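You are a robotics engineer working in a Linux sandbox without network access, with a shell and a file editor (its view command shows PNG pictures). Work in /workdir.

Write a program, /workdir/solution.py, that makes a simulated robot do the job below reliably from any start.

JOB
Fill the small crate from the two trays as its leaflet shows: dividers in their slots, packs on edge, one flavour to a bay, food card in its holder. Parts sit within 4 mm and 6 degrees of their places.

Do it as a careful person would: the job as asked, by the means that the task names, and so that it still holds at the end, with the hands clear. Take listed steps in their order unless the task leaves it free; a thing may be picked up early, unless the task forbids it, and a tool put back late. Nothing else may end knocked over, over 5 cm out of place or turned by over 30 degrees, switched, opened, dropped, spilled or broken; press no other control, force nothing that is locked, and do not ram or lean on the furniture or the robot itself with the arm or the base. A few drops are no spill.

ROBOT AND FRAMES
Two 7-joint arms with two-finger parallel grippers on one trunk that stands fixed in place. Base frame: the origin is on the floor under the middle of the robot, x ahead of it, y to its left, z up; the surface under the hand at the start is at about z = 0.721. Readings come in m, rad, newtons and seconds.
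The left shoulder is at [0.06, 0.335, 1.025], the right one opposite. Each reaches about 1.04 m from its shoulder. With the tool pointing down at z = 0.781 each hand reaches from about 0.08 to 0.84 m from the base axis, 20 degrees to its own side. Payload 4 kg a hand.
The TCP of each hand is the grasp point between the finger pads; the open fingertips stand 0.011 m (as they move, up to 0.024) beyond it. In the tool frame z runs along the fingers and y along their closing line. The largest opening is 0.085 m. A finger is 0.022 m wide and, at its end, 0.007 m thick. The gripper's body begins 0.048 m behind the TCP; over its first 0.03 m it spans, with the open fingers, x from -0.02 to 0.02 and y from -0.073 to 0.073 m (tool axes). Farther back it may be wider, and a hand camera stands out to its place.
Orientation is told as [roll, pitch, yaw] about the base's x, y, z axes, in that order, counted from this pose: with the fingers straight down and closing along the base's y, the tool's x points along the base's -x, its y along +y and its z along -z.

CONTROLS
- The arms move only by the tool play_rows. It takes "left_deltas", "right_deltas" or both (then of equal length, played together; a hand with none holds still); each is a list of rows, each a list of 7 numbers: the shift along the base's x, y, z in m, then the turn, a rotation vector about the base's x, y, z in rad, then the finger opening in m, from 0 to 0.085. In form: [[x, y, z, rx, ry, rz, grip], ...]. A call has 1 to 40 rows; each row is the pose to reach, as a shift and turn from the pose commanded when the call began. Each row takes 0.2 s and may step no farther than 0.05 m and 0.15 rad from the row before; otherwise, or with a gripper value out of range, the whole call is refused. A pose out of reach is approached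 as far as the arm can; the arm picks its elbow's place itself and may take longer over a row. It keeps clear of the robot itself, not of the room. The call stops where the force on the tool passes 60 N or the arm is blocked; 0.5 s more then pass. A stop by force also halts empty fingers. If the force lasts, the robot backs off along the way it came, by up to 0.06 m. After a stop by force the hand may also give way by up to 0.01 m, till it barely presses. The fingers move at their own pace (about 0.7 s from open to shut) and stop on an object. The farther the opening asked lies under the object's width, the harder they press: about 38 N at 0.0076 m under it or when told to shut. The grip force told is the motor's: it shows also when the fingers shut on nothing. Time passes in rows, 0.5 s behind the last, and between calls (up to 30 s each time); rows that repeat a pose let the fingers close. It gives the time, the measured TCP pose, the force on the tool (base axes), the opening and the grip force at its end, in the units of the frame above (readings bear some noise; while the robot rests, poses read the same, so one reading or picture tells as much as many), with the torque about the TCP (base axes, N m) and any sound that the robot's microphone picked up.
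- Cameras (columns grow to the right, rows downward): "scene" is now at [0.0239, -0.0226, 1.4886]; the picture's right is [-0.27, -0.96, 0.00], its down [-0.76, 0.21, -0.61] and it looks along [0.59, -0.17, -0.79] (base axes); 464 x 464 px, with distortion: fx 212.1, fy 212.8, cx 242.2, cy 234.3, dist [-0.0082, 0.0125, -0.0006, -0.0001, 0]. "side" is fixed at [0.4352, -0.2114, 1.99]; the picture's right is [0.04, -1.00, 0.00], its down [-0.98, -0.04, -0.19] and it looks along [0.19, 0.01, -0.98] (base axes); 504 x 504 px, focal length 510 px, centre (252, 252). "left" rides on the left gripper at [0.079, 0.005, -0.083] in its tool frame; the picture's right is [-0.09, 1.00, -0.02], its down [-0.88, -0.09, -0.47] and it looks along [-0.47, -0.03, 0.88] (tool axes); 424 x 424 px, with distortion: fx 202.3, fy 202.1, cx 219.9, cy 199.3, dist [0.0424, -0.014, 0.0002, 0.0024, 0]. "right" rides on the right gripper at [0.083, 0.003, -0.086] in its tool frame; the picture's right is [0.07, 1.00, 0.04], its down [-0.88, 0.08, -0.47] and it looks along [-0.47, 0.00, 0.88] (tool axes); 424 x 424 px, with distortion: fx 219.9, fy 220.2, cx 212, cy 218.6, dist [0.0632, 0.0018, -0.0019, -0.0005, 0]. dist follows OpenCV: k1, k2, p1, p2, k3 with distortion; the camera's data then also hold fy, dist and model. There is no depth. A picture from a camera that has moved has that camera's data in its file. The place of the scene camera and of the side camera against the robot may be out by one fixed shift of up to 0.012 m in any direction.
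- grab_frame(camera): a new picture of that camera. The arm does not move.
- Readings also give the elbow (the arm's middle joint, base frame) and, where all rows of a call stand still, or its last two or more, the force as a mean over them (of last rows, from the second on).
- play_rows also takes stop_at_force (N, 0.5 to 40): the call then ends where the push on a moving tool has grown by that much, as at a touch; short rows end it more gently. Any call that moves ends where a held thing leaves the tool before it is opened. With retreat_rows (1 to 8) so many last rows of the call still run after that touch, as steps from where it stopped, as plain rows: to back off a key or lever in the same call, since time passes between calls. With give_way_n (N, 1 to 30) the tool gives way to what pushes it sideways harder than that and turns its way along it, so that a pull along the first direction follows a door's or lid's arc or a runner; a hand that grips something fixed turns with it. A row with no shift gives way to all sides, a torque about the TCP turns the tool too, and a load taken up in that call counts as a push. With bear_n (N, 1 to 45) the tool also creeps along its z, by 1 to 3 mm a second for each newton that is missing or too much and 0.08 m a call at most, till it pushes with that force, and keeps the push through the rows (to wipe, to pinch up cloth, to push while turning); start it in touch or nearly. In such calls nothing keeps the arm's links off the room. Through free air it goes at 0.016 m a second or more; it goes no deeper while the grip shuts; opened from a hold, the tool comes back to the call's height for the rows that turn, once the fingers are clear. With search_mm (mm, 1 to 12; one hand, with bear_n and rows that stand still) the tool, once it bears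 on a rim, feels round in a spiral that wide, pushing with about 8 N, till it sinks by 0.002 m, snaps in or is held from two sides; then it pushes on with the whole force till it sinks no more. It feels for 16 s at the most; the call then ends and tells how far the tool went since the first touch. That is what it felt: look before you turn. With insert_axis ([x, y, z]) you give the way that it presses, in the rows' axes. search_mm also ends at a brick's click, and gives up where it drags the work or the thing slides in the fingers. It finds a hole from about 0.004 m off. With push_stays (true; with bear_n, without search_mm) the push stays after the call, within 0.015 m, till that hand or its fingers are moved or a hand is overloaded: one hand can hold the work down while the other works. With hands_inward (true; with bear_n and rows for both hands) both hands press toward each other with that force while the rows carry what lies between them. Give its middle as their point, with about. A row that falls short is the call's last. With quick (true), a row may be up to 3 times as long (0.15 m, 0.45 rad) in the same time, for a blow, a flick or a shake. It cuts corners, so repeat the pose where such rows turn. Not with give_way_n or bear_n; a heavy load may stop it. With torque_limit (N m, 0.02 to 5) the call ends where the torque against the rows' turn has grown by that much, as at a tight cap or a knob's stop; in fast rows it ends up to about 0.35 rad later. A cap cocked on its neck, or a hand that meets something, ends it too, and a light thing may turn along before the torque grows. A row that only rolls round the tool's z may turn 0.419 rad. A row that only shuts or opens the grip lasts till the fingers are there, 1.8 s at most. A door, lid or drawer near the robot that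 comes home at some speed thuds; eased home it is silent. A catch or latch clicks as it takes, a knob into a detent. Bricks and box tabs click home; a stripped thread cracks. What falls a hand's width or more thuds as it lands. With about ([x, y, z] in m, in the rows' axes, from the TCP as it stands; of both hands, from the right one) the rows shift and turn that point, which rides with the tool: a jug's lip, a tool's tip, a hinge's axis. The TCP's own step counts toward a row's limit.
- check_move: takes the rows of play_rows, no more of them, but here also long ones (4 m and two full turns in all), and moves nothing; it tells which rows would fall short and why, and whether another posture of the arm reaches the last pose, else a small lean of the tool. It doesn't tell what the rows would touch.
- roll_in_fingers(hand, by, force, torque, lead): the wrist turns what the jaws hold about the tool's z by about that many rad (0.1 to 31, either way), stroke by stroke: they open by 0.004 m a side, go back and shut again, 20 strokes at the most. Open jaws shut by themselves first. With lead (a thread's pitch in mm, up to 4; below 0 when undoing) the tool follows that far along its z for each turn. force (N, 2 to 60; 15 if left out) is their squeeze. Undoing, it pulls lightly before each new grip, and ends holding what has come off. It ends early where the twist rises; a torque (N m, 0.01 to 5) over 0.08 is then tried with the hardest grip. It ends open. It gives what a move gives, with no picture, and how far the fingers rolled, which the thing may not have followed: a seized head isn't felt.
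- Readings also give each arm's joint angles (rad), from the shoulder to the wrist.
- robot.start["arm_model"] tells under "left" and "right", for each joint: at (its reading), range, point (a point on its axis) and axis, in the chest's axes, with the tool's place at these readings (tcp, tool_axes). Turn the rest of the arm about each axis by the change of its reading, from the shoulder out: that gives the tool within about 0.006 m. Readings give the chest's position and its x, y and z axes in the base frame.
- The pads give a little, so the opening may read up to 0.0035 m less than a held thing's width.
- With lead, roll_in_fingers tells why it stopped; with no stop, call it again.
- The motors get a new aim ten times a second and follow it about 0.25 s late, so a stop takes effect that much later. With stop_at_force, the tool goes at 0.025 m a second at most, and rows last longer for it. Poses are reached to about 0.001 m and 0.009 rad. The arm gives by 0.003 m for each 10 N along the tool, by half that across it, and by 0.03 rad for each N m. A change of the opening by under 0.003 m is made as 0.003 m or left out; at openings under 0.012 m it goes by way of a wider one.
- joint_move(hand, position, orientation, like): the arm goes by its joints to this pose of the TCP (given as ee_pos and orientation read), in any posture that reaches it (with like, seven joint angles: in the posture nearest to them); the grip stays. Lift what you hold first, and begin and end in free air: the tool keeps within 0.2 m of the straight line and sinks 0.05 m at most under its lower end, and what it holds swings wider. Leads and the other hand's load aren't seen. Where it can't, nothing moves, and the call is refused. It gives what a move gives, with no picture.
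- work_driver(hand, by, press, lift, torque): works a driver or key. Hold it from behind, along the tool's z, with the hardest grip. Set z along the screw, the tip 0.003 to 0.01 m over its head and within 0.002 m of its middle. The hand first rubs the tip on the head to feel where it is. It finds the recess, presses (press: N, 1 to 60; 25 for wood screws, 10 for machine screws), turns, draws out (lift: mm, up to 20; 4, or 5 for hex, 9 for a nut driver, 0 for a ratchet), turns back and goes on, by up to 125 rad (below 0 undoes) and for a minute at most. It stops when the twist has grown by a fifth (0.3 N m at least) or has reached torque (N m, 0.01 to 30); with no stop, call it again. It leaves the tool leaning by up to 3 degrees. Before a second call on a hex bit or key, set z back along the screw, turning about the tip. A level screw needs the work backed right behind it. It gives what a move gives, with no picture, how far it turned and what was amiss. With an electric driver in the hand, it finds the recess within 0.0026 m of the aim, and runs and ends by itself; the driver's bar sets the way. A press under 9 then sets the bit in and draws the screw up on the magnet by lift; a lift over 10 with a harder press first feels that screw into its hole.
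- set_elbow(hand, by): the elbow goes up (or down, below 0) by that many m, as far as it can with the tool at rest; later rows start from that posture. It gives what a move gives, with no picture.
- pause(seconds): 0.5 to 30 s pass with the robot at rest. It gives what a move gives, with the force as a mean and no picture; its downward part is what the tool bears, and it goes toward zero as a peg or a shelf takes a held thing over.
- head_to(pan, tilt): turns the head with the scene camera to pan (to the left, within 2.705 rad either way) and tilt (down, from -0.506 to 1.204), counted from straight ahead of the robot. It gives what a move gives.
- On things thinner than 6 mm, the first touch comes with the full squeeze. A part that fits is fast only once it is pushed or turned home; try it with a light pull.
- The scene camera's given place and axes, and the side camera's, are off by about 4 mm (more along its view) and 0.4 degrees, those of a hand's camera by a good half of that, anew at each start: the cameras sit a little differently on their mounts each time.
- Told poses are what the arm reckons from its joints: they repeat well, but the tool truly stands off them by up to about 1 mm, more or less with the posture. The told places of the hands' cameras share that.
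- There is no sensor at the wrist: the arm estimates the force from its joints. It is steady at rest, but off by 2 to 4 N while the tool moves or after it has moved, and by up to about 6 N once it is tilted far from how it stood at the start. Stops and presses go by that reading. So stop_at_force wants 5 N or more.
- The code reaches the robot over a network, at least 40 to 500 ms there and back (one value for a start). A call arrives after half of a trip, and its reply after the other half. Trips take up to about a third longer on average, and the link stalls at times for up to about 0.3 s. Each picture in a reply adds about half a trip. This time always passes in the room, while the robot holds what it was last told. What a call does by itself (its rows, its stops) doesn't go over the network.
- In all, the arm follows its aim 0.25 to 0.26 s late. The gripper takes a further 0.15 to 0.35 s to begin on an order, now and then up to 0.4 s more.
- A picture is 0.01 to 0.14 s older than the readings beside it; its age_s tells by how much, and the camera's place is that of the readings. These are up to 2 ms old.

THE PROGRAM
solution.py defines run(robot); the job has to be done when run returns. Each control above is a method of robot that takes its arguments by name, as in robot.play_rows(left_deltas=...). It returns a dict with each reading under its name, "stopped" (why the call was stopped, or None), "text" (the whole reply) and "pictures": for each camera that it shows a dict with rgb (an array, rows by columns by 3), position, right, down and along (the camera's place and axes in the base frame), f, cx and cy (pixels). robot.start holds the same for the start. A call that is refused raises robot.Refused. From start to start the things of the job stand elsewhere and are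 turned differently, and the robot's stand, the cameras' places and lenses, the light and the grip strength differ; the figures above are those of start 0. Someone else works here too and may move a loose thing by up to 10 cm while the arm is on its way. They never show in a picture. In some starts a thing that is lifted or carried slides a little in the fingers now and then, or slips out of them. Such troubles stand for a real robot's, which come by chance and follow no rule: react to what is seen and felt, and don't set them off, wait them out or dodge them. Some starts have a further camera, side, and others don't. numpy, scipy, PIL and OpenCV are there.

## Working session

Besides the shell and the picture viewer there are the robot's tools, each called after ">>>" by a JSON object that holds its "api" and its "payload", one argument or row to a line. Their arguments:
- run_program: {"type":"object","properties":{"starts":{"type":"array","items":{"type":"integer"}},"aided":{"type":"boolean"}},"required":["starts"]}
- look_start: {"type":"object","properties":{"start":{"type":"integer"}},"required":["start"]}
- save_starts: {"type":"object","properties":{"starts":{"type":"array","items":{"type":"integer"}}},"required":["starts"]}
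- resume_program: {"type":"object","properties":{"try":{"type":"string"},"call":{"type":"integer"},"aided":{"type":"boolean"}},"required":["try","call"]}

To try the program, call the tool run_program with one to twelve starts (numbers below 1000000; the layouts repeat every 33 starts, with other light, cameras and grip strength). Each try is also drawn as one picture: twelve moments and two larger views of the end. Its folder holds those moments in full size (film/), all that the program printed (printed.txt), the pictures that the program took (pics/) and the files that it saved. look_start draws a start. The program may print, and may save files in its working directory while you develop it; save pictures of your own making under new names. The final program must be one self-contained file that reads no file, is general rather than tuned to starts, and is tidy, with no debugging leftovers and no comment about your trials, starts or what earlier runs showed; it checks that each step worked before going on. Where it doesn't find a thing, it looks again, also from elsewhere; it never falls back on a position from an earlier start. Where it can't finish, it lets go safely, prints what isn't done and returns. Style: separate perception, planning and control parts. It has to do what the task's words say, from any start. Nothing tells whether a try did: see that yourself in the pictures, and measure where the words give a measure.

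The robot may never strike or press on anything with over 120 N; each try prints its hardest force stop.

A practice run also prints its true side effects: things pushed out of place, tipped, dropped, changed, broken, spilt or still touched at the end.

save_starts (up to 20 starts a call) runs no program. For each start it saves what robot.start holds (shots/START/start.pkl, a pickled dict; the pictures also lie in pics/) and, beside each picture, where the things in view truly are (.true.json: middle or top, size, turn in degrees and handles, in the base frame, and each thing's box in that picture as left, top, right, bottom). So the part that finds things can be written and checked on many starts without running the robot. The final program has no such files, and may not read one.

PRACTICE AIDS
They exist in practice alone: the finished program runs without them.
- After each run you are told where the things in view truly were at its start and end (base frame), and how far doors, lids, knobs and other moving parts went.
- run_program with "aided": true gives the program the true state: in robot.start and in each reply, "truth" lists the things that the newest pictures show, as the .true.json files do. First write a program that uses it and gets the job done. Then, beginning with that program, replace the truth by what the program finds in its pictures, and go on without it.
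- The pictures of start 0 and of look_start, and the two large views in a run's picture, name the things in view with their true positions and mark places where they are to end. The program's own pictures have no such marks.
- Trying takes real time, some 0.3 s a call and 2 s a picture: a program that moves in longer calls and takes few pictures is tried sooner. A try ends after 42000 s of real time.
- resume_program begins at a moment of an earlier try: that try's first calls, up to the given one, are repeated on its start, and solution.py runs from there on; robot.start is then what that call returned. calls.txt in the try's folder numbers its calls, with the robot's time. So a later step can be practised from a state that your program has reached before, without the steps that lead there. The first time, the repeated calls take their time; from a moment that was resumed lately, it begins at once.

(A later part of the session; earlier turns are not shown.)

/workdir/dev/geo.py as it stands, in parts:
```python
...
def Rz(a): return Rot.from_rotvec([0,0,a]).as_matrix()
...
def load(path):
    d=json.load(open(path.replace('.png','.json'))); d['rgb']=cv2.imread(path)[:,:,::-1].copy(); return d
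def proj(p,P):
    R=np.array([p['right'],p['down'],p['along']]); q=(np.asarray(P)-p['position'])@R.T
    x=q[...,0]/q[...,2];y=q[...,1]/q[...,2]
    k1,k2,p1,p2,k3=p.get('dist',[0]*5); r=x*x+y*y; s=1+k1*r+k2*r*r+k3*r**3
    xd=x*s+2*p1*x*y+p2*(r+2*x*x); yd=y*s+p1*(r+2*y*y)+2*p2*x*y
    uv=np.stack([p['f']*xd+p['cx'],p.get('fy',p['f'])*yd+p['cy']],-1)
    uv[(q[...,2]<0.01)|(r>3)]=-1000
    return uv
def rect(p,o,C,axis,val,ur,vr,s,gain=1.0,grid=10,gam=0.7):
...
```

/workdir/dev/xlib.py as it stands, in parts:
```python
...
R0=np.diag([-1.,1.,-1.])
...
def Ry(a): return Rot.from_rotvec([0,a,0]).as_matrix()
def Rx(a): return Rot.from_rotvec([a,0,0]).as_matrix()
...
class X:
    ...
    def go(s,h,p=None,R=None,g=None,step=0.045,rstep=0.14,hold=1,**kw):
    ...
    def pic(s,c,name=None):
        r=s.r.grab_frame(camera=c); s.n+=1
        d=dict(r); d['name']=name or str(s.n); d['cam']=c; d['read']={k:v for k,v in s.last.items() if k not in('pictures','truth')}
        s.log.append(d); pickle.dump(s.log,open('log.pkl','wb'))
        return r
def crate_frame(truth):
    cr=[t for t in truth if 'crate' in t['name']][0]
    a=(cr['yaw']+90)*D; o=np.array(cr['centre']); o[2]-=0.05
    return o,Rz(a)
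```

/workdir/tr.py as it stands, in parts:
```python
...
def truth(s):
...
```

View /workdir/v/a.png

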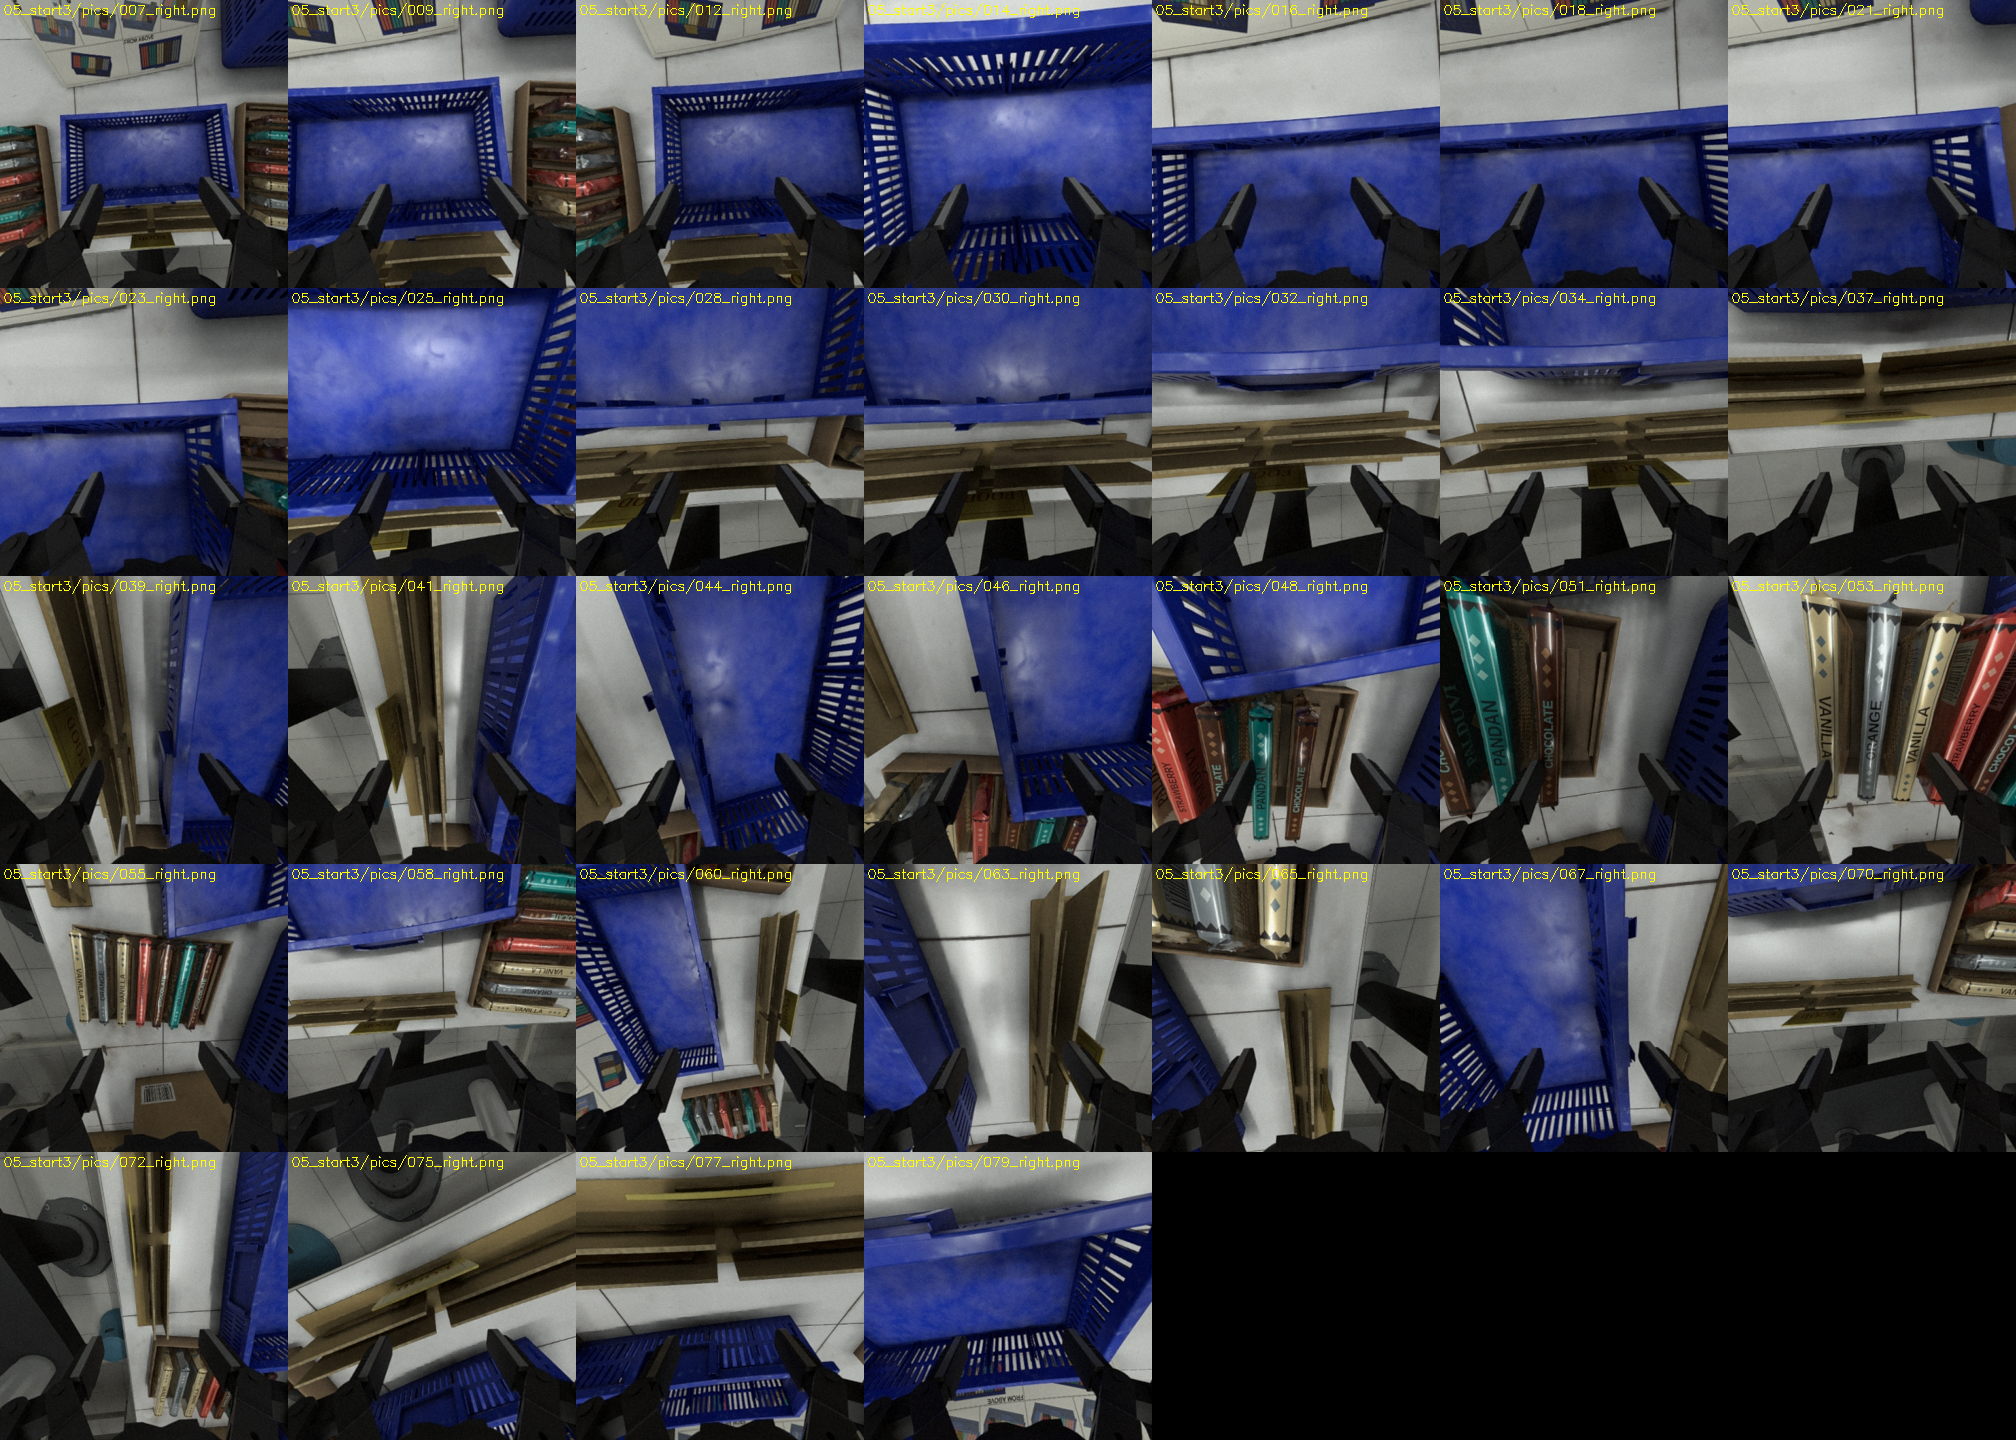

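```bash
cd /workdir; cat > dev/m1.py <<'E'
import sys; sys.path.insert(0,'dev')
from geo import *
P='runs/005_start3/pics/%03d_right.png'
o=np.array([0.616,-0.141,0.717]); C=Rz(-12*D)
ims=[rect(load(P%k),o,C,2,100,(-220,220),(-135,135),4,grid=20) for k in (9,12)]
cv2.imwrite('v/a.png',np.vstack(ims))
E
python3 dev/m1.py
```

```text
(no output)
```

View /workdir/v/a.png

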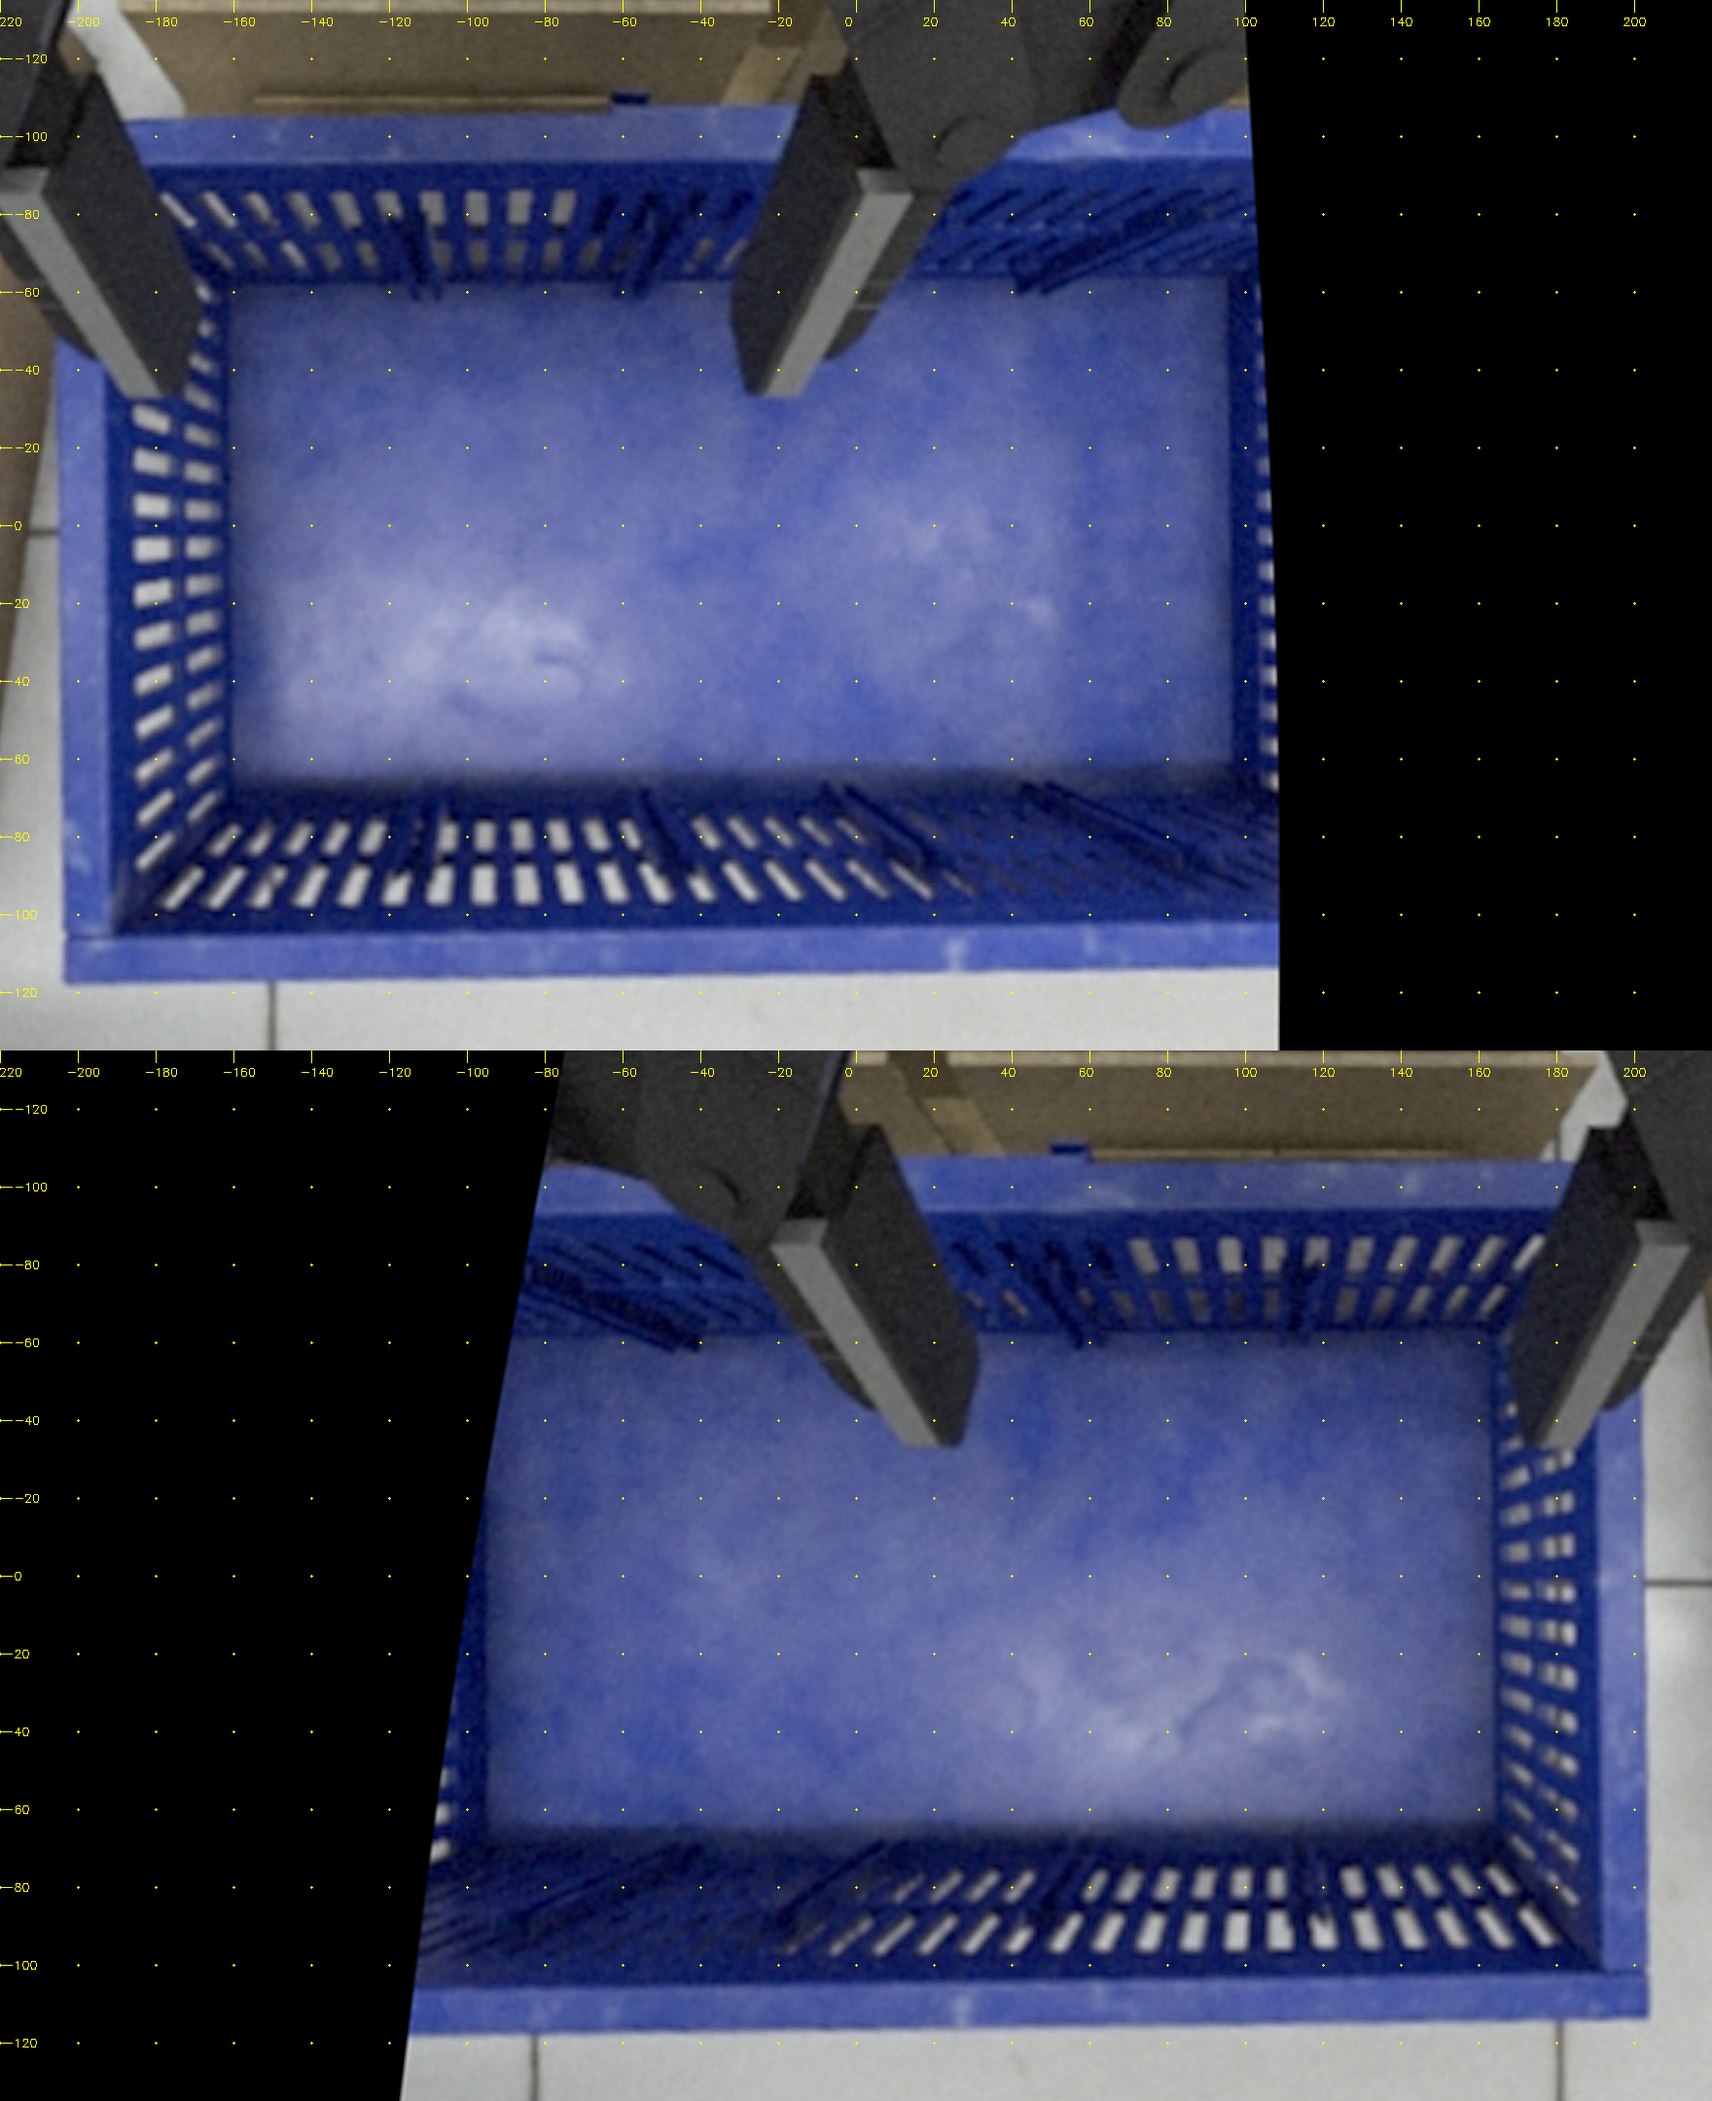

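```bash
cd /workdir; cat > dev/fit0.py <<'E'
import sys; sys.path.insert(0,'dev')
from geo import *
from scipy.optimize import least_squares
from scipy.ndimage import map_coordinates, gaussian_filter1d
def corr(p,e):
    q=dict(p); R=np.array([p['right'],p['down'],p['along']]).T
    U,_,Vt=np.linalg.svd(R); R=U@Vt
    q['position']=np.array(p['position'])+R@e[:3]/1000; R=R@Rot.from_rotvec(e[3:6]*D).as_matrix()
    q['right'],q['down'],q['along']=R.T; return q
def rim(ox=112,oy=206,ix=100,iy=194,step=4):
    P=[];T=[];N=[];K=[]
    for k,(hx,hy,sg) in enumerate(((ox,oy,1),(ix,iy,-1))):
        for s in(-1,1):
            n=int(2*(194,194)[k]/step)
            for y in np.linspace(-190,190,n): P.append((s*hx,y,100));T.append((0,1,0));N.append((s*sg,0,0));K.append(k)
            for x in np.linspace(-96,96,n//2): P.append((x,s*hy,100));T.append((1,0,0));N.append((0,s*sg,0));K.append(k)
    return map(np.array,(P,T,N,K))
def find(p,o,C,w):
    P,T,N,K=rim(); W=o+P@C.T/1000
    uv=proj(p,W); t=proj(p,W+T@C.T/1000)-uv; n0=proj(p,W+N@C.T/1000)-uv
    n=np.stack([t[:,1],-t[:,0]],1); n/=np.linalg.norm(n,axis=1,keepdims=True)+1e-9; n*=np.sign((n*n0).sum(1))[:,None]
    H=p['rgb'].shape[0]; ok=(uv.min(1)>w+3)&(uv.max(1)<H-w-4)
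    side=((np.array(p['position'])-W)*(N@C.T)).sum(1)
    ok&=np.where(K==0,side<0,True)
    s=np.arange(-w-2,w+2.01,0.5); X=uv[:,None]+n[:,None]*s[None,:,None]
    im=cv2.GaussianBlur(p['rgb'].astype(np.float32),(0,0),0.7)
    pr=np.stack([map_coordinates(im[...,c],[X[...,1],X[...,0]],order=1,mode='nearest') for c in range(3)],-1)
    g=np.linalg.norm(pr[:,2:]-pr[:,:-2],axis=-1); g[:,:3]=0; g[:,-3:]=0
    i=g.argmax(1).clip(1,g.shape[1]-2); r=np.arange(len(i))
    a,b,c=g[r,i-1],g[r,i],g[r,i+1]; d=s[i+1]+0.25*(a-c)/(a-2*b+c-1e-6)
    ins=pr[r,(i-3).clip(0)]; out=pr[r,(i+5).clip(0,len(s)-1)]
    ok&=(b>10)&(a>0)&(c>0)&(ins[:,2]>1.25*ins[:,0])&(ins[:,2]>80)&(out.max(1)>45)
    return ok,uv+n*d[:,None],n
def fit(pics,o,yaw,free_dims=False,e0=None,fixcam=False):
    x=np.r_[o*1000,yaw,np.zeros(6) if e0 is None else e0,112,206,100,194,0,0]
    x0=x.copy()
    def cam(p,x):
        q=corr(p,x[4:10]); q['cx']=p['cx']+x[14]; q['cy']=p['cy']+x[15]; return q
    for w in (8,5,3,2,2):
        obs=[find(cam(p,x),x[:3]/1000,Rz(x[3]*D),w) for p in pics]
        def res(x):
            P,_,_,K=rim(*x[10:14]); W=x[:3]/1000+P@Rz(x[3]*D).T/1000
            r=[((proj(cam(p,x),W[ok])-uv[ok])*n[ok]).sum(1) for p,(ok,uv,n) in zip(pics,obs)]
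            return np.concatenate(r+[(x[4:10]-x0[4:10])/np.array([5,5,5,.5,.5,.5])*(1000 if fixcam else 1),(x[10:14]-x0[10:14])*(0.1 if free_dims else 100),(x[14:]+0.5)*100])
        s=least_squares(res,x,loss='soft_l1',f_scale=0.3); x=s.x
    r=res(x); print(x.round(2),'n',len(r),'med',np.median(abs(r)).round(3))
    return x,[cam(p,x) for p in pics]
if __name__=='__main__':
    P='runs/005_start3/pics/%03d_right.png'
    pics=[load(P%k) for k in (7,9,12,14,16,18,21)]
    C=Rz(-12*D); o=np.array([0.616,-0.141,0.717])+C@[0.005,0,0]
    x,q=fit(pics,o,-12); fit(pics,o,-12,True)
    pickle.dump((x,q),open('v/f5.pkl','wb'))
    P='runs/004_start7/pics/%03d_right.png'
    pics=[load(P%k) for k in (3,6,8,11,13,18,20,22,25,27,0)]
    C=Rz(4*D); o=np.array([0.658,0.058,0.72])+C@[0.005,0,0]; print(o)
    x,q=fit(pics,o,4); fit(pics,o,4,True)
    pickle.dump((x,q),open('v/f4.pkl','wb'))
E
time python3 dev/fit0.py
```

```text
[ 5.9888e+02 -1.3457e+02  6.8938e+02 -1.1710e+01 -1.6500e+00  2.2700e+01
  2.2700e+01 -5.3000e-01 -3.0000e-01  3.0000e-01  1.1213e+02  2.0599e+02
  1.0026e+02  1.9362e+02 -5.0000e-01 -5.0000e-01] n 1507 med 0.241
[ 6.0363e+02 -1.3795e+02  6.9768e+02 -1.1710e+01  2.1000e-01  1.7010e+01
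  1.5250e+01 -4.2000e-01 -2.8000e-01  3.1000e-01  1.1214e+02  2.0526e+02
  1.0028e+02  1.9300e+02 -5.0000e-01 -5.0000e-01] n 1472 med 0.18
[0.66298782 0.05834878 0.72      ]
[ 6.6166e+02  5.8660e+01  7.2074e+02  3.9200e+00 -7.2000e-01  8.2000e-01
 -5.3500e+00  1.0000e-01  1.3000e-01 -2.0000e-02  1.1200e+02  2.0600e+02
  1.0000e+02  1.9400e+02 -5.0000e-01 -5.0000e-01] n 1775 med 0.322
[ 6.6336e+02  5.6300e+01  7.2090e+02  3.8900e+00 -1.6300e+00  2.0500e+00
 -4.6200e+00  4.0000e-02  8.0000e-02 -2.0000e-02  1.1204e+02  2.0512e+02
  1.0004e+02  1.9273e+02 -5.0000e-01 -5.0000e-01] n 1750 med 0.269
real	0m5.085s
user	0m9.649s
sys	0m0.160s
```

```bash
cd /workdir; cat > dev/kin.py <<'E'
import numpy as np
from scipy.spatial.transform import Rotation as Rot
class Kin:
    def __init__(s,m,chest):
        s.at=np.array(m['at']); s.pt=np.array(m['point'])+chest; s.ax=np.array(m['axis']); s.ax/=np.linalg.norm(s.ax,axis=1,keepdims=True)
        s.tcp=np.array(m['tcp'])+chest; s.R=np.array(m['tool_axes']).T; s.rng=np.array(m['range'])
    def fk(s,q):
        R=np.eye(3);t=np.zeros(3);P=[];A=[]
        for i in range(7):
            P.append(R@s.pt[i]+t);A.append(R@s.ax[i])
            Ri=Rot.from_rotvec(s.ax[i]*(q[i]-s.at[i])).as_matrix()
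            t=t+R@(s.pt[i]-Ri@s.pt[i]);R=R@Ri
        return R@s.tcp+t,R@s.R,np.array(P),np.array(A)
E
python3 - <<'E'
import sys; sys.path.insert(0,'dev')
from kin import *; from tr import *
np.set_printoptions(precision=4,suppress=True,linewidth=160)
st=pickle.load(open('shots/3/start.pkl','rb'))
for h in('left','right'):
    k=Kin(st['arm_model'][h],np.array(st['chest position']))
    p,R,P,A=k.fk(np.zeros(7)); print(h,p,R,P,A,sep='\n')
k=Kin(st['arm_model']['right'],np.array(st['chest position']))
for d in pickle.load(open('runs/005_start3/log.pkl','rb'))[::4]:
    r=d['read']; p,R,P,A=k.fk(r['right_joint angles']); print(p-r['right_ee_pos'],P[3]-r['right_elbow'])
for s in range(33):
    T=truth(s)
    cr=[t for t in T if 'crate' in t['name']][0]
    a=np.radians(cr['yaw']+90); C=np.array([[np.cos(a),np.sin(a)],[-np.sin(a),np.cos(a)]])
    out=[]
    for side,nn in((1,8),(-1,7)):
        pk=[t for t in T if 'pack' in t['name'] and (C@(np.array(t['centre'][:2])-cr['centre'][:2]))[1]*side>0]
        b=np.radians(np.mean([(t['yaw']+180)%180-90 for t in pk])); n=np.array([np.cos(b),np.sin(b)])
        pk.sort(key=lambda t:n@t['centre'][:2]); p0=np.array(pk[0]['centre'][:2])
        x0=(C@(p0-cr['centre'][:2]))[0]; idx=int(np.floor((x0+0.236)/0.04))
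        far=p0+n*0.04*(nn-1-idx); v=far-[0.06,0.335*side]
        out+=['n %.3f lat %+.3f yaw %+3.0f'%(n@v,side*(n[0]*v[1]-n[1]*v[0]),np.degrees(b))]
    print(s,out)
E
```

```text
left
[0.06   0.3288 2.0694]
[[-1.     -0.0001 -0.0001]
 [ 0.0001 -1.      0.0001]
 [-0.0001  0.0001  1.    ]]
[[0.0601 0.3302 0.8964]
 [0.0601 0.3356 1.0248]
 [0.0601 0.3419 1.2352]
 [0.0601 0.3356 1.4456]
 [0.0601 0.3292 1.654 ]
 [0.06   0.3291 1.7599]
 [0.06   0.3288 1.9274]]
[[ 0.      0.     -1.    ]
 [-0.0001  1.      0.    ]
 [-0.     -0.      1.    ]
 [ 0.0001  1.      0.    ]
 [-0.0001  0.0001  1.    ]
 [ 0.      1.     -0.0001]
 [-0.0001  0.0001  1.    ]]
right
[ 0.0602 -0.3285  2.0695]
[[-1.     -0.0001  0.0001]
 [ 0.0001 -1.     -0.    ]
 [ 0.0001 -0.      1.    ]]
[[ 0.0601 -0.3298  0.8964]
 [ 0.0601 -0.3352  1.0248]
 [ 0.0601 -0.3415  1.2352]
 [ 0.0601 -0.3351  1.4456]
 [ 0.0601 -0.3288  1.654 ]
 [ 0.0601 -0.3287  1.76  ]
 [ 0.0602 -0.3285  1.9275]]
[[ 0.      0.      1.    ]
 [ 0.      1.      0.    ]
 [ 0.      0.     -1.    ]
 [ 0.0001  1.      0.0001]
 [-0.      0.0001 -1.    ]
 [ 0.0001  1.      0.0001]
 [-0.0001  0.     -1.    ]]
[-0.      0.0007 -0.0004] [-0.0001  0.0002 -0.0003]
[ 0.     -0.0001  0.0005] [ 0.0003 -0.0001  0.0004]
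[ 0.0006  0.0002 -0.    ] [0.0005 0.0006 0.0002]
[-0.0005 -0.0009  0.    ] [ 0.0001  0.0003 -0.0003]
[-0.0001  0.0001  0.0003] [-0.0009  0.0008  0.0003]
[ 0.     -0.0001  0.0002] [-0.     -0.0002  0.0004]
[-0.0002 -0.0001  0.    ] [-0.0005 -0.      0.0004]
[-0.0001 -0.      0.0002] [-0.0005  0.0001 -0.0003]
0 ['n 0.878 lat +0.020 yaw -17', 'n 0.702 lat +0.108 yaw -12']
1 ['n 0.630 lat +0.106 yaw  +6', 'n 0.738 lat -0.006 yaw +11']
2 ['n 0.676 lat +0.056 yaw  +7', 'n 0.711 lat +0.020 yaw +11']
3 ['n 0.721 lat -0.035 yaw  -5', 'n 0.531 lat -0.004 yaw -20']
4 ['n 0.549 lat +0.023 yaw +11', 'n 0.668 lat +0.107 yaw +20']
5 ['n 0.672 lat -0.022 yaw  +8', 'n 0.711 lat +0.058 yaw  +7']
6 ['n 0.701 lat +0.012 yaw +10', 'n 0.759 lat -0.011 yaw  +8']
7 ['n 0.659 lat +0.028 yaw  +4', 'n 0.656 lat -0.014 yaw  +4']
8 ['n 0.722 lat -0.129 yaw  +6', 'n 0.667 lat +0.160 yaw  +3']
9 ['n 0.675 lat -0.039 yaw  +4', 'n 0.674 lat +0.080 yaw  +6']
10 ['n 0.731 lat -0.085 yaw  +1', 'n 0.681 lat +0.152 yaw  +5']
11 ['n 0.735 lat +0.043 yaw  +4', 'n 0.648 lat -0.078 yaw  -5']
12 ['n 0.545 lat -0.022 yaw +17', 'n 0.623 lat +0.076 yaw +17']
13 ['n 0.780 lat +0.086 yaw -10', 'n 0.700 lat +0.047 yaw  -2']
14 ['n 0.651 lat +0.038 yaw  +4', 'n 0.745 lat +0.106 yaw  +9']
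15 ['n 0.648 lat -0.010 yaw  +3', 'n 0.607 lat -0.006 yaw  -1']
16 ['n 0.711 lat +0.120 yaw -13', 'n 0.629 lat -0.059 yaw -16']
17 ['n 0.611 lat +0.088 yaw +14', 'n 0.732 lat +0.057 yaw +23']
18 ['n 0.623 lat -0.089 yaw  +8', 'n 0.631 lat +0.054 yaw  +0']
19 ['n 0.863 lat -0.074 yaw  -9', 'n 0.703 lat +0.134 yaw  -7']
20 ['n 0.784 lat -0.026 yaw -12', 'n 0.607 lat +0.007 yaw -19']
21 ['n 0.853 lat +0.096 yaw -18', 'n 0.677 lat +0.067 yaw -12']
22 ['n 0.667 lat -0.102 yaw  +1', 'n 0.625 lat +0.082 yaw  -4']
23 ['n 0.826 lat -0.012 yaw -14', 'n 0.682 lat +0.043 yaw -16']
24 ['n 0.699 lat -0.068 yaw  +4', 'n 0.631 lat +0.004 yaw  -8']
25 ['n 0.616 lat -0.075 yaw  +8', 'n 0.674 lat +0.067 yaw  +5']
26 ['n 0.697 lat +0.088 yaw  +9', 'n 0.767 lat +0.022 yaw +15']
27 ['n 0.738 lat +0.038 yaw  -8', 'n 0.587 lat -0.024 yaw -12']
28 ['n 0.666 lat -0.131 yaw +15', 'n 0.701 lat +0.113 yaw  +6']
29 ['n 0.676 lat +0.060 yaw  +9', 'n 0.748 lat -0.038 yaw  +9']
30 ['n 0.754 lat -0.060 yaw -10', 'n 0.621 lat +0.091 yaw -12']
31 ['n 0.601 lat +0.018 yaw  +9', 'n 0.573 lat -0.108 yaw  -7']
32 ['n 0.720 lat -0.075 yaw -11', 'n 0.587 lat +0.151 yaw  -8']
```

```bash
cd /workdir; python3 - <<'E'
s=open('dev/xlib.py').read()
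s+='''
F=lambda yaw,lean=0,side=0:Rx(side*D)@Ry(-lean*D)@Rz(yaw*D)@R0
def unwind(x,h,C):
    q7=x.last[h+'_joint angles'][6]; sg=(-1 if h=='right' else 1)*np.sign(q7)
    x.go(h,None,C@F(90*sg),hold=0); x.go(h,None,C@F(180),hold=0)
'''
open('dev/xlib.py','w').write(s)
E
cat > dev/x3.py <<'E'
def run(robot):
    x=X(robot)
    o,C=crate_frame(robot.start['truth']); o=o+C@[0.005,0,0]
    W=lambda *p:o+C@np.array(p)
    def cam(h,c,R,name=None):
        p=W(*c)-C@R@np.array([0.081,0.003,-0.085])
        low=min((p+C@R@np.array([a,b,z]))[2] for a,b,z in[(.011,.05,.012),(-.011,.05,.012),(.011,-.05,.012),(-.011,-.05,.012),(0.11,0,-0.06)])
        p[2]+=max(0,o[2]+0.112-low)
        x.go(h,p,C@R,hold=2); x.pic(h,name)
    x.go('left',[0.35,0.55,1.1]); x.go('right',[0.35,-0.55,1.1])
    for h,s in(('right',-1),('left',1)):
        unwind(x,h,C)
        cam(h,(0,0,0.42),F(180,28))
        cam(h,(0.02,s*0.1,0.32),F(180,10))
        cam(h,(0.05,0,0.30),F(180,10))
        cam(h,(0.0,s*0.12,0.36),F(180+s*90,10))
        cam(h,(-0.05,s*0.2,0.30),F(180+s*90,0,s*-10))
        cam(h,(-0.05,s*0.1,0.36),F(180+s*135,10))
        cam(h,(-0.05,s*0.1,0.36),F(180+s*45,10))
        cam(h,(-0.05,s*0.05,0.36),F(180-s*45,10))
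        cam(h,(-0.05,-s*0.05,0.33),F(180-s*90,10))
        cam(h,(-0.05,-s*0.05,0.40),F(180-s*135,15))
        cam(h,(-0.05,0,0.3),F(180-s*60,10))
        cam(h,(-0.05,0,0.3),F(180,10))
        for y in(0.039,0.117):
            cam(h,(0.0,s*y,0.2),F(180,15))
            cam(h,(0.08,s*y,0.2),F(180,10))
            cam(h,(0.0,s*y,0.2),F(180,-10))
            cam(h,(-0.08,s*y,0.2),F(180,0))
        cam(h,(-0.118,s*0.055,0.2),F(180,0))
        cam(h,(-0.135,s*0.0,0.2),F(180,0))
        cam(h,(-0.118,s*0.15,0.2),F(180-s*90,0))
        cam(h,(-0.118,s*0.15,0.2),F(180,0))
        cam(h,(-0.118,s*0.15,0.2),F(180+s*90,0))
        cam(h,(-0.15,s*0.2,0.2),F(180+s*90,0,-s*15))
        cam(h,(-0.2,s*0.33,0.2),F(180+s*90,0,0))
        cam(h,(0.0,s*0.33,0.2),F(180+s*90,0,0))
        cam(h,(0.07,s*0.45,0.2),F(180+s*90,5,0))
        cam(h,(0.07,s*0.35,0.25),F(180,5,0))
        x.go(h,[0.35,s*0.55,1.1],C@F(180))
    x.pic('scene')
E
cat dev/xlib.py dev/x3.py > solution.py
```

```text
(no output)
```

>>> {"api": "run_program", "payload": {
  "starts": [15,31],
  "aided": true
}}

```text
start 15: the program ran to its end; ended at 217 s after 129 calls; force stops 0; side effects: none; picture: runs/006_start15/film.png
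truly, at the start (base frame, m): small blue crate middle [0.645, 0.011, 0.767], turned -87.0 degrees; card divider middle [0.483, 0.111, 0.754], turned -87.0 degrees; card divider middle [0.483, -0.1, 0.754], turned 92.0 degrees; card divider middle [0.454, 0.109, 0.754], turned -87.0 degrees; card divider middle [0.465, -0.106, 0.754], turned 93.0 degrees; food card middle [0.43, 0.0, 0.758], turned 93.0 degrees; vanilla tray pack middle [0.428, 0.345, 0.765], turned -87.0 degrees; strawberry tray pack middle [0.468, 0.347, 0.765], turned -87.0 degrees; pandan tray pack middle [0.508, 0.349, 0.765], turned -87.0 degrees; chocolate tray pack middle [0.548, 0.351, 0.765], turned -87.0 degrees; strawberry tray pack middle [0.588, 0.353, 0.765], turned -87.0 degrees; orange tray pack middle [0.628, 0.355, 0.765], turned -87.0 degrees; vanilla tray pack middle [0.507, -0.334, 0.765], turned 89.0 degrees; pandan tray pack middle [0.587, -0.334, 0.765], turned 89.0 degrees; chocolate tray pack middle [0.667, 0.357, 0.765], turned 94.0 degrees; pandan tray pack middle [0.467, -0.334, 0.765], turned 90.0 degrees
truly, at the end (base frame, m): small blue crate middle [0.645, 0.011, 0.767], turned -87.0 degrees; card divider middle [0.483, 0.111, 0.754], turned -87.0 degrees; card divider middle [0.483, -0.1, 0.754], turned 92.0 degrees; card divider middle [0.454, 0.109, 0.754], turned -87.0 degrees; card divider middle [0.465, -0.106, 0.754], turned 93.0 degrees; food card middle [0.43, 0.0, 0.758], turned 93.0 degrees; vanilla tray pack middle [0.428, 0.345, 0.765], turned -87.0 degrees; strawberry tray pack middle [0.468, 0.347, 0.765], turned -87.0 degrees; pandan tray pack middle [0.508, 0.349, 0.765], turned -87.0 degrees; chocolate tray pack middle [0.548, 0.351, 0.765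], turned -87.0 degrees; strawberry tray pack middle [0.588, 0.353, 0.765], turned -87.0 degrees; orange tray pack middle [0.628, 0.355, 0.765], turned -87.0 degrees; vanilla tray pack middle [0.507, -0.334, 0.765], turned 89.0 degrees; pandan tray pack middle [0.587, -0.334, 0.765], turned 89.0 degrees; chocolate tray pack middle [0.667, 0.357, 0.765], turned 94.0 degrees; pandan tray pack middle [0.467, -0.334, 0.765], turned 90.0 degrees
  0.09  0.01] F [0.7, -1.9, 0.7] w 0.0852 0.0 stop None [] q [-0.009, 0.97, -0.77, 1.257, 0.822, 1.061, -0.911] 1.2s
left t=177.4 to [0.5493 0.1261 0.8474] err [-0.4  0.2  0. ] [-0.17  0.02  0.04] F [0.2, 0.4, 0.2] w 0.0852 0.0 stop None [] q [-0.052, 0.998, -0.88, 1.264, 0.62, 1.325, -0.859] 1.3s
left t=179.8 to [0.4829 0.1227 0.841 ] err [-0.6 -0.3 -0.6] [0.   0.   0.13] F [-0.7, -0.7, -0.4] w 0.0852 0.1 stop None [] q [-0.065, 0.806, -0.866, 1.696, 0.719, 0.988, -1.121] 1.2s
left t=182.1 to [0.4482 0.0588 0.841 ] err [-0.9 -0.2 -0.2] [0.   0.   0.13] F [0.3, -1.8, -0.8] w 0.0852 0.1 stop None [] q [0.106, 0.798, -0.838, 1.686, 0.695, 0.981, -1.253] 1.2s
left t=184.5 to [0.4341 0.003  0.841 ] err [-0.6 -0.1  0. ] [-0.    0.06  0.13] F [0.1, -1.6, -0.4] w 0.0852 0.1 stop None [] q [0.234, 0.841, -0.841, 1.599, 0.705, 1.03, -1.342] 1.2s
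left t=188.8 to [0.5231 0.2359 0.841 ] err [-0.8  0.3 -0.7] [-0.22 -0.13 -0.01] F [-0.7, -1.9, -0.8] w 0.0852 0.1 stop None [] q [-0.456, 1.011, -1.227, 1.689, 1.014, 1.213, 0.487] 2.5s
left t=193.1 to [0.4433 0.1536 0.841 ] err [-0.5  0.1 -0.1] [ 0.13 -0.22 -0.22] F [0.3, -1.1, 0.7] w 0.0852 0.0 stop None [] q [-0.148, 0.733, -0.895, 1.868, 0.73, 0.906, -1.154] 2.6s
left t=197.5 to [0.5255 0.0738 0.841 ] err [-0.   0.2 -0.8] [0.   0.   0.03] F [0.0, -0.8, -0.5] w 0.0852 0.1 stop None [] q [0.244, 0.784, -0.45, 1.475, 0.38, 0.972, -2.417] 2.5s
left t=199.8 to [0.492  0.1029 0.8559] err [-0.3  0.1 -0.1] [-0.01 -0.   -0.2 ] F [-0.7, -1.1, -1.2] w 0.0852 0.1 stop None [] q [-0.08, 0.677, -0.63, 1.761, 0.229, 0.695, -2.201] 1.2s
left t=202.6 to [0.4342 0.2493 0.841 ] err [-0.3 -0.2 -0.4] [0.11 0.12 0.08] F [-0.4, -2.2, 0.0] w 0.0852 0.0 stop None [] q [-0.155, 0.534, -0.506, 1.998, 0.391, 0.707, -2.218] 1.5s
left t=205.7 to [0.634  0.2598 0.841 ] err [-0.3 -0.1 -0.7] [0.1  0.23 0.08] F [-0.6, -1.5, 0.3] w 0.0852 0.0 stop None [] q [-0.117, 0.881, -0.475, 1.271, 0.412, 1.087, -2.025] 1.7s
left t=208.5 to [0.705  0.3837 0.8453] err [-0.6  0.7 -0.5] [-0.    0.02 -0.09] F [-0.7, -1.1, 0.3] w 0.0852 0.1 stop None [] q [-0.29, 0.969, -0.475, 1.065, 0.436, 1.112, -1.784] 1.5s
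left t=212.9 to [0.6282 0.3636 0.8753] err [-0.6  0.1  0.1] [-0.17 -0.11 -0.12] F [0.0, -1.5, -0.1] w 0.0852 0.0 stop None [] q [-0.501, 0.873, -0.855, 1.389, 0.717, 1.103, -0.496] 2.4s
left t=216.5 to [0.35 0.55 1.1 ] err [-0.7 -0.8 -0.8] [-0.05 -0.12  0.01] F [-0.4, -1.7, 0.5] w 0.0852 0.1 stop None [] q [-1.587, 0.326, -1.271, 1.532, 0.309, 1.511, 0.262] 1.9s

start 31: the program ran to its end; ended at 188 s after 129 calls; force stops 0; side effects: none; picture: runs/006_start31/film.png
truly, at the start (base frame, m): small blue crate middle [0.609, 0.068, 0.761], turned -86.0 degrees; card divider middle [0.435, 0.169, 0.748], turned -85.0 degrees; card divider middle [0.452, -0.046, 0.748], turned 95.0 degrees; card divider middle [0.406, 0.167, 0.748], turned -85.0 degrees; card divider middle [0.423, -0.048, 0.748], turned 95.0 degrees; food card middle [0.386, 0.057, 0.752], turned 95.0 degrees; vanilla tray pack middle [0.374, 0.403, 0.759], turned -81.0 degrees; strawberry tray pack middle [0.413, 0.409, 0.759], turned -81.0 degrees; pandan tray pack middle [0.453, 0.415, 0.759], turned -81.0 degrees; chocolate tray pack middle [0.492, 0.421, 0.759], turned -81.0 degrees; strawberry tray pack middle [0.532, 0.427, 0.759], turned -81.0 degrees; orange tray pack middle [0.571, 0.433, 0.759], turned -81.0 degrees; vanilla tray pack middle [0.611, 0.438, 0.759], turned 99.0 degrees; pandan tray pack middle [0.65, 0.445, 0.759], turned 99.0 degrees; chocolate tray pack middle [0.562, -0.288, 0.759], turned 83.0 degrees; pandan tray pack middle [0.601, -0.292, 0.759], turned 83.0 degrees
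truly, at the end (base frame, m): small blue crate middle [0.609, 0.068, 0.761], turned -86.0 degrees; card divider middle [0.435, 0.169, 0.748], turned -85.0 degrees; card divider middle [0.452, -0.046, 0.748], turned 95.0 degrees; card divider middle [0.406, 0.167, 0.748], turned -85.0 degrees; card divider middle [0.423, -0.048, 0.748], turned 95.0 degrees; food card middle [0.386, 0.057, 0.752], turned 95.0 degrees; vanilla tray pack middle [0.374, 0.403, 0.759], turned -81.0 degrees; strawberry tray pack middle [0.413, 0.409, 0.759], turned -81.0 degrees; pandan tray pack middle [0.453, 0.415, 0.759], turned -81.0 degrees; chocolate tray pack middle [0.492, 0.421, 0.759], turned -81.0 degrees; strawberry tray pack middle [0.532, 0.427, 0.759], turned -81.0 degrees; orange tray pack middle [0.571, 0.433, 0.759], turned -81.0 degrees; vanilla tray pack middle [0.611, 0.438, 0.759], turned 99.0 degrees; pandan tray pack middle [0.65, 0.445, 0.759], turned 99.0 degrees; chocolate tray pack middle [0.562, -0.288, 0.759], turned 83.0 degrees; pandan tray pack middle [0.601, -0.292, 0.759], turned 83.0 degrees
0.07  0.05] F [-1.5, -0.8, 1.8] w 0.0853 0.1 stop None [] q [-0.143, 0.88, -0.761, 1.494, 0.822, 0.929, -0.939] 1.1s
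left t=154.8 to [0.5113 0.1815 0.8414] err [-0.3 -0.5 -0.2] [-0.    0.03  0.04] F [0.4, -3.1, 0.2] w 0.0853 0.1 stop None [] q [-0.185, 0.908, -0.866, 1.494, 0.595, 1.201, -0.852] 1.2s
left t=156.6 to [0.445  0.1768 0.835 ] err [-0.  -0.3 -0.3] [ 0.12 -0.11  0.04] F [-0.5, -2.1, 0.4] w 0.0853 0.0 stop None [] q [-0.169, 0.705, -0.829, 1.897, 0.689, 0.852, -1.091] 1.1s
left t=158.5 to [0.4114 0.1123 0.835 ] err [ 0.2 -0.5 -0.7] [0.11 0.01 0.04] F [0.5, -0.6, -0.6] w 0.0853 0.1 stop None [] q [0.01, 0.702, -0.82, 1.899, 0.684, 0.848, -1.262] 1.0s
left t=160.4 to [0.3983 0.0563 0.835 ] err [ 0.3 -0.3 -0.5] [0.11 0.01 0.04] F [0.5, -0.1, 0.0] w 0.0853 0.1 stop None [] q [0.155, 0.737, -0.813, 1.826, 0.682, 0.887, -1.367] 1.1s
left t=164.2 to [0.4832 0.2908 0.835 ] err [-0.4 -0.5 -0.7] [-0.24  0.1   0.19] F [1.3, -2.0, 0.6] w 0.0853 0.0 stop None [] q [-0.618, 0.953, -1.225, 1.855, 1.009, 1.126, 0.501] 2.3s
left t=168.1 to [0.4048 0.2071 0.835 ] err [ 0.  -0.2 -0.2] [-0.12  0.11 -0.07] F [0.2, -4.1, -1.1] w 0.0853 0.1 stop None [] q [-0.274, 0.644, -0.88, 2.051, 0.712, 0.782, -1.114] 2.5s
left t=172.0 to [0.4885 0.1287 0.835 ] err [ 0.2 -0.3 -0.2] [-0.18  0.1  -0.29] F [-1.2, -2.0, -0.7] w 0.0853 0.0 stop None [] q [0.164, 0.682, -0.421, 1.7, 0.349, 0.836, -2.374] 2.2s
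left t=173.9 to [0.4544 0.1572 0.8499] err [-0.  -0.1 -0.7] [ 0.22  0.02 -0.  ] F [0.4, -2.8, -1.3] w 0.0853 0.1 stop None [] q [-0.202, 0.599, -0.627, 1.944, 0.175, 0.6, -2.1] 1.0s
left t=176.3 to [0.3941 0.3026 0.835 ] err [-0.4 -0.2 -0.5] [ 0.    0.   -0.12] F [0.2, -0.1, -0.6] w 0.0853 0.1 stop None [] q [-0.281, 0.463, -0.473, 2.157, 0.368, 0.597, -2.096] 1.3s
left t=178.8 to [0.5936 0.3165 0.835 ] err [-0.2 -0.  -0.5] [-0.01  0.11 -0.12] F [-1.5, -2.0, 1.0] w 0.0853 0.2 stop None [] q [-0.23, 0.796, -0.447, 1.47, 0.384, 0.965, -1.958] 1.4s
left t=181.0 to [0.6625 0.4416 0.8393] err [-0.1  0.1 -0.6] [ 0.01 -0.1   0.23] F [-0.2, -2.6, -0.5] w 0.0853 0.1 stop None [] q [-0.407, 0.892, -0.44, 1.244, 0.4, 1.0, -1.717] 1.3s
left t=184.9 to [0.5861 0.4203 0.8693] err [-0.1 -0.3 -0.3] [ 0.01 -0.21 -0.01] F [-0.8, -0.5, 0.5] w 0.0853 0.0 stop None [] q [-0.656, 0.817, -0.855, 1.536, 0.709, 1.018, -0.445] 2.4s
left t=187.7 to [0.35 0.55 1.1 ] err [-0.5 -0.3 -0.1] [-0.11 -0.01 -0.13] F [0.8, -0.9, -1.0] w 0.0853 0.1 stop None [] q [-1.573, 0.316, -1.239, 1.529, 0.297, 1.51, 0.262] 1.6s
```

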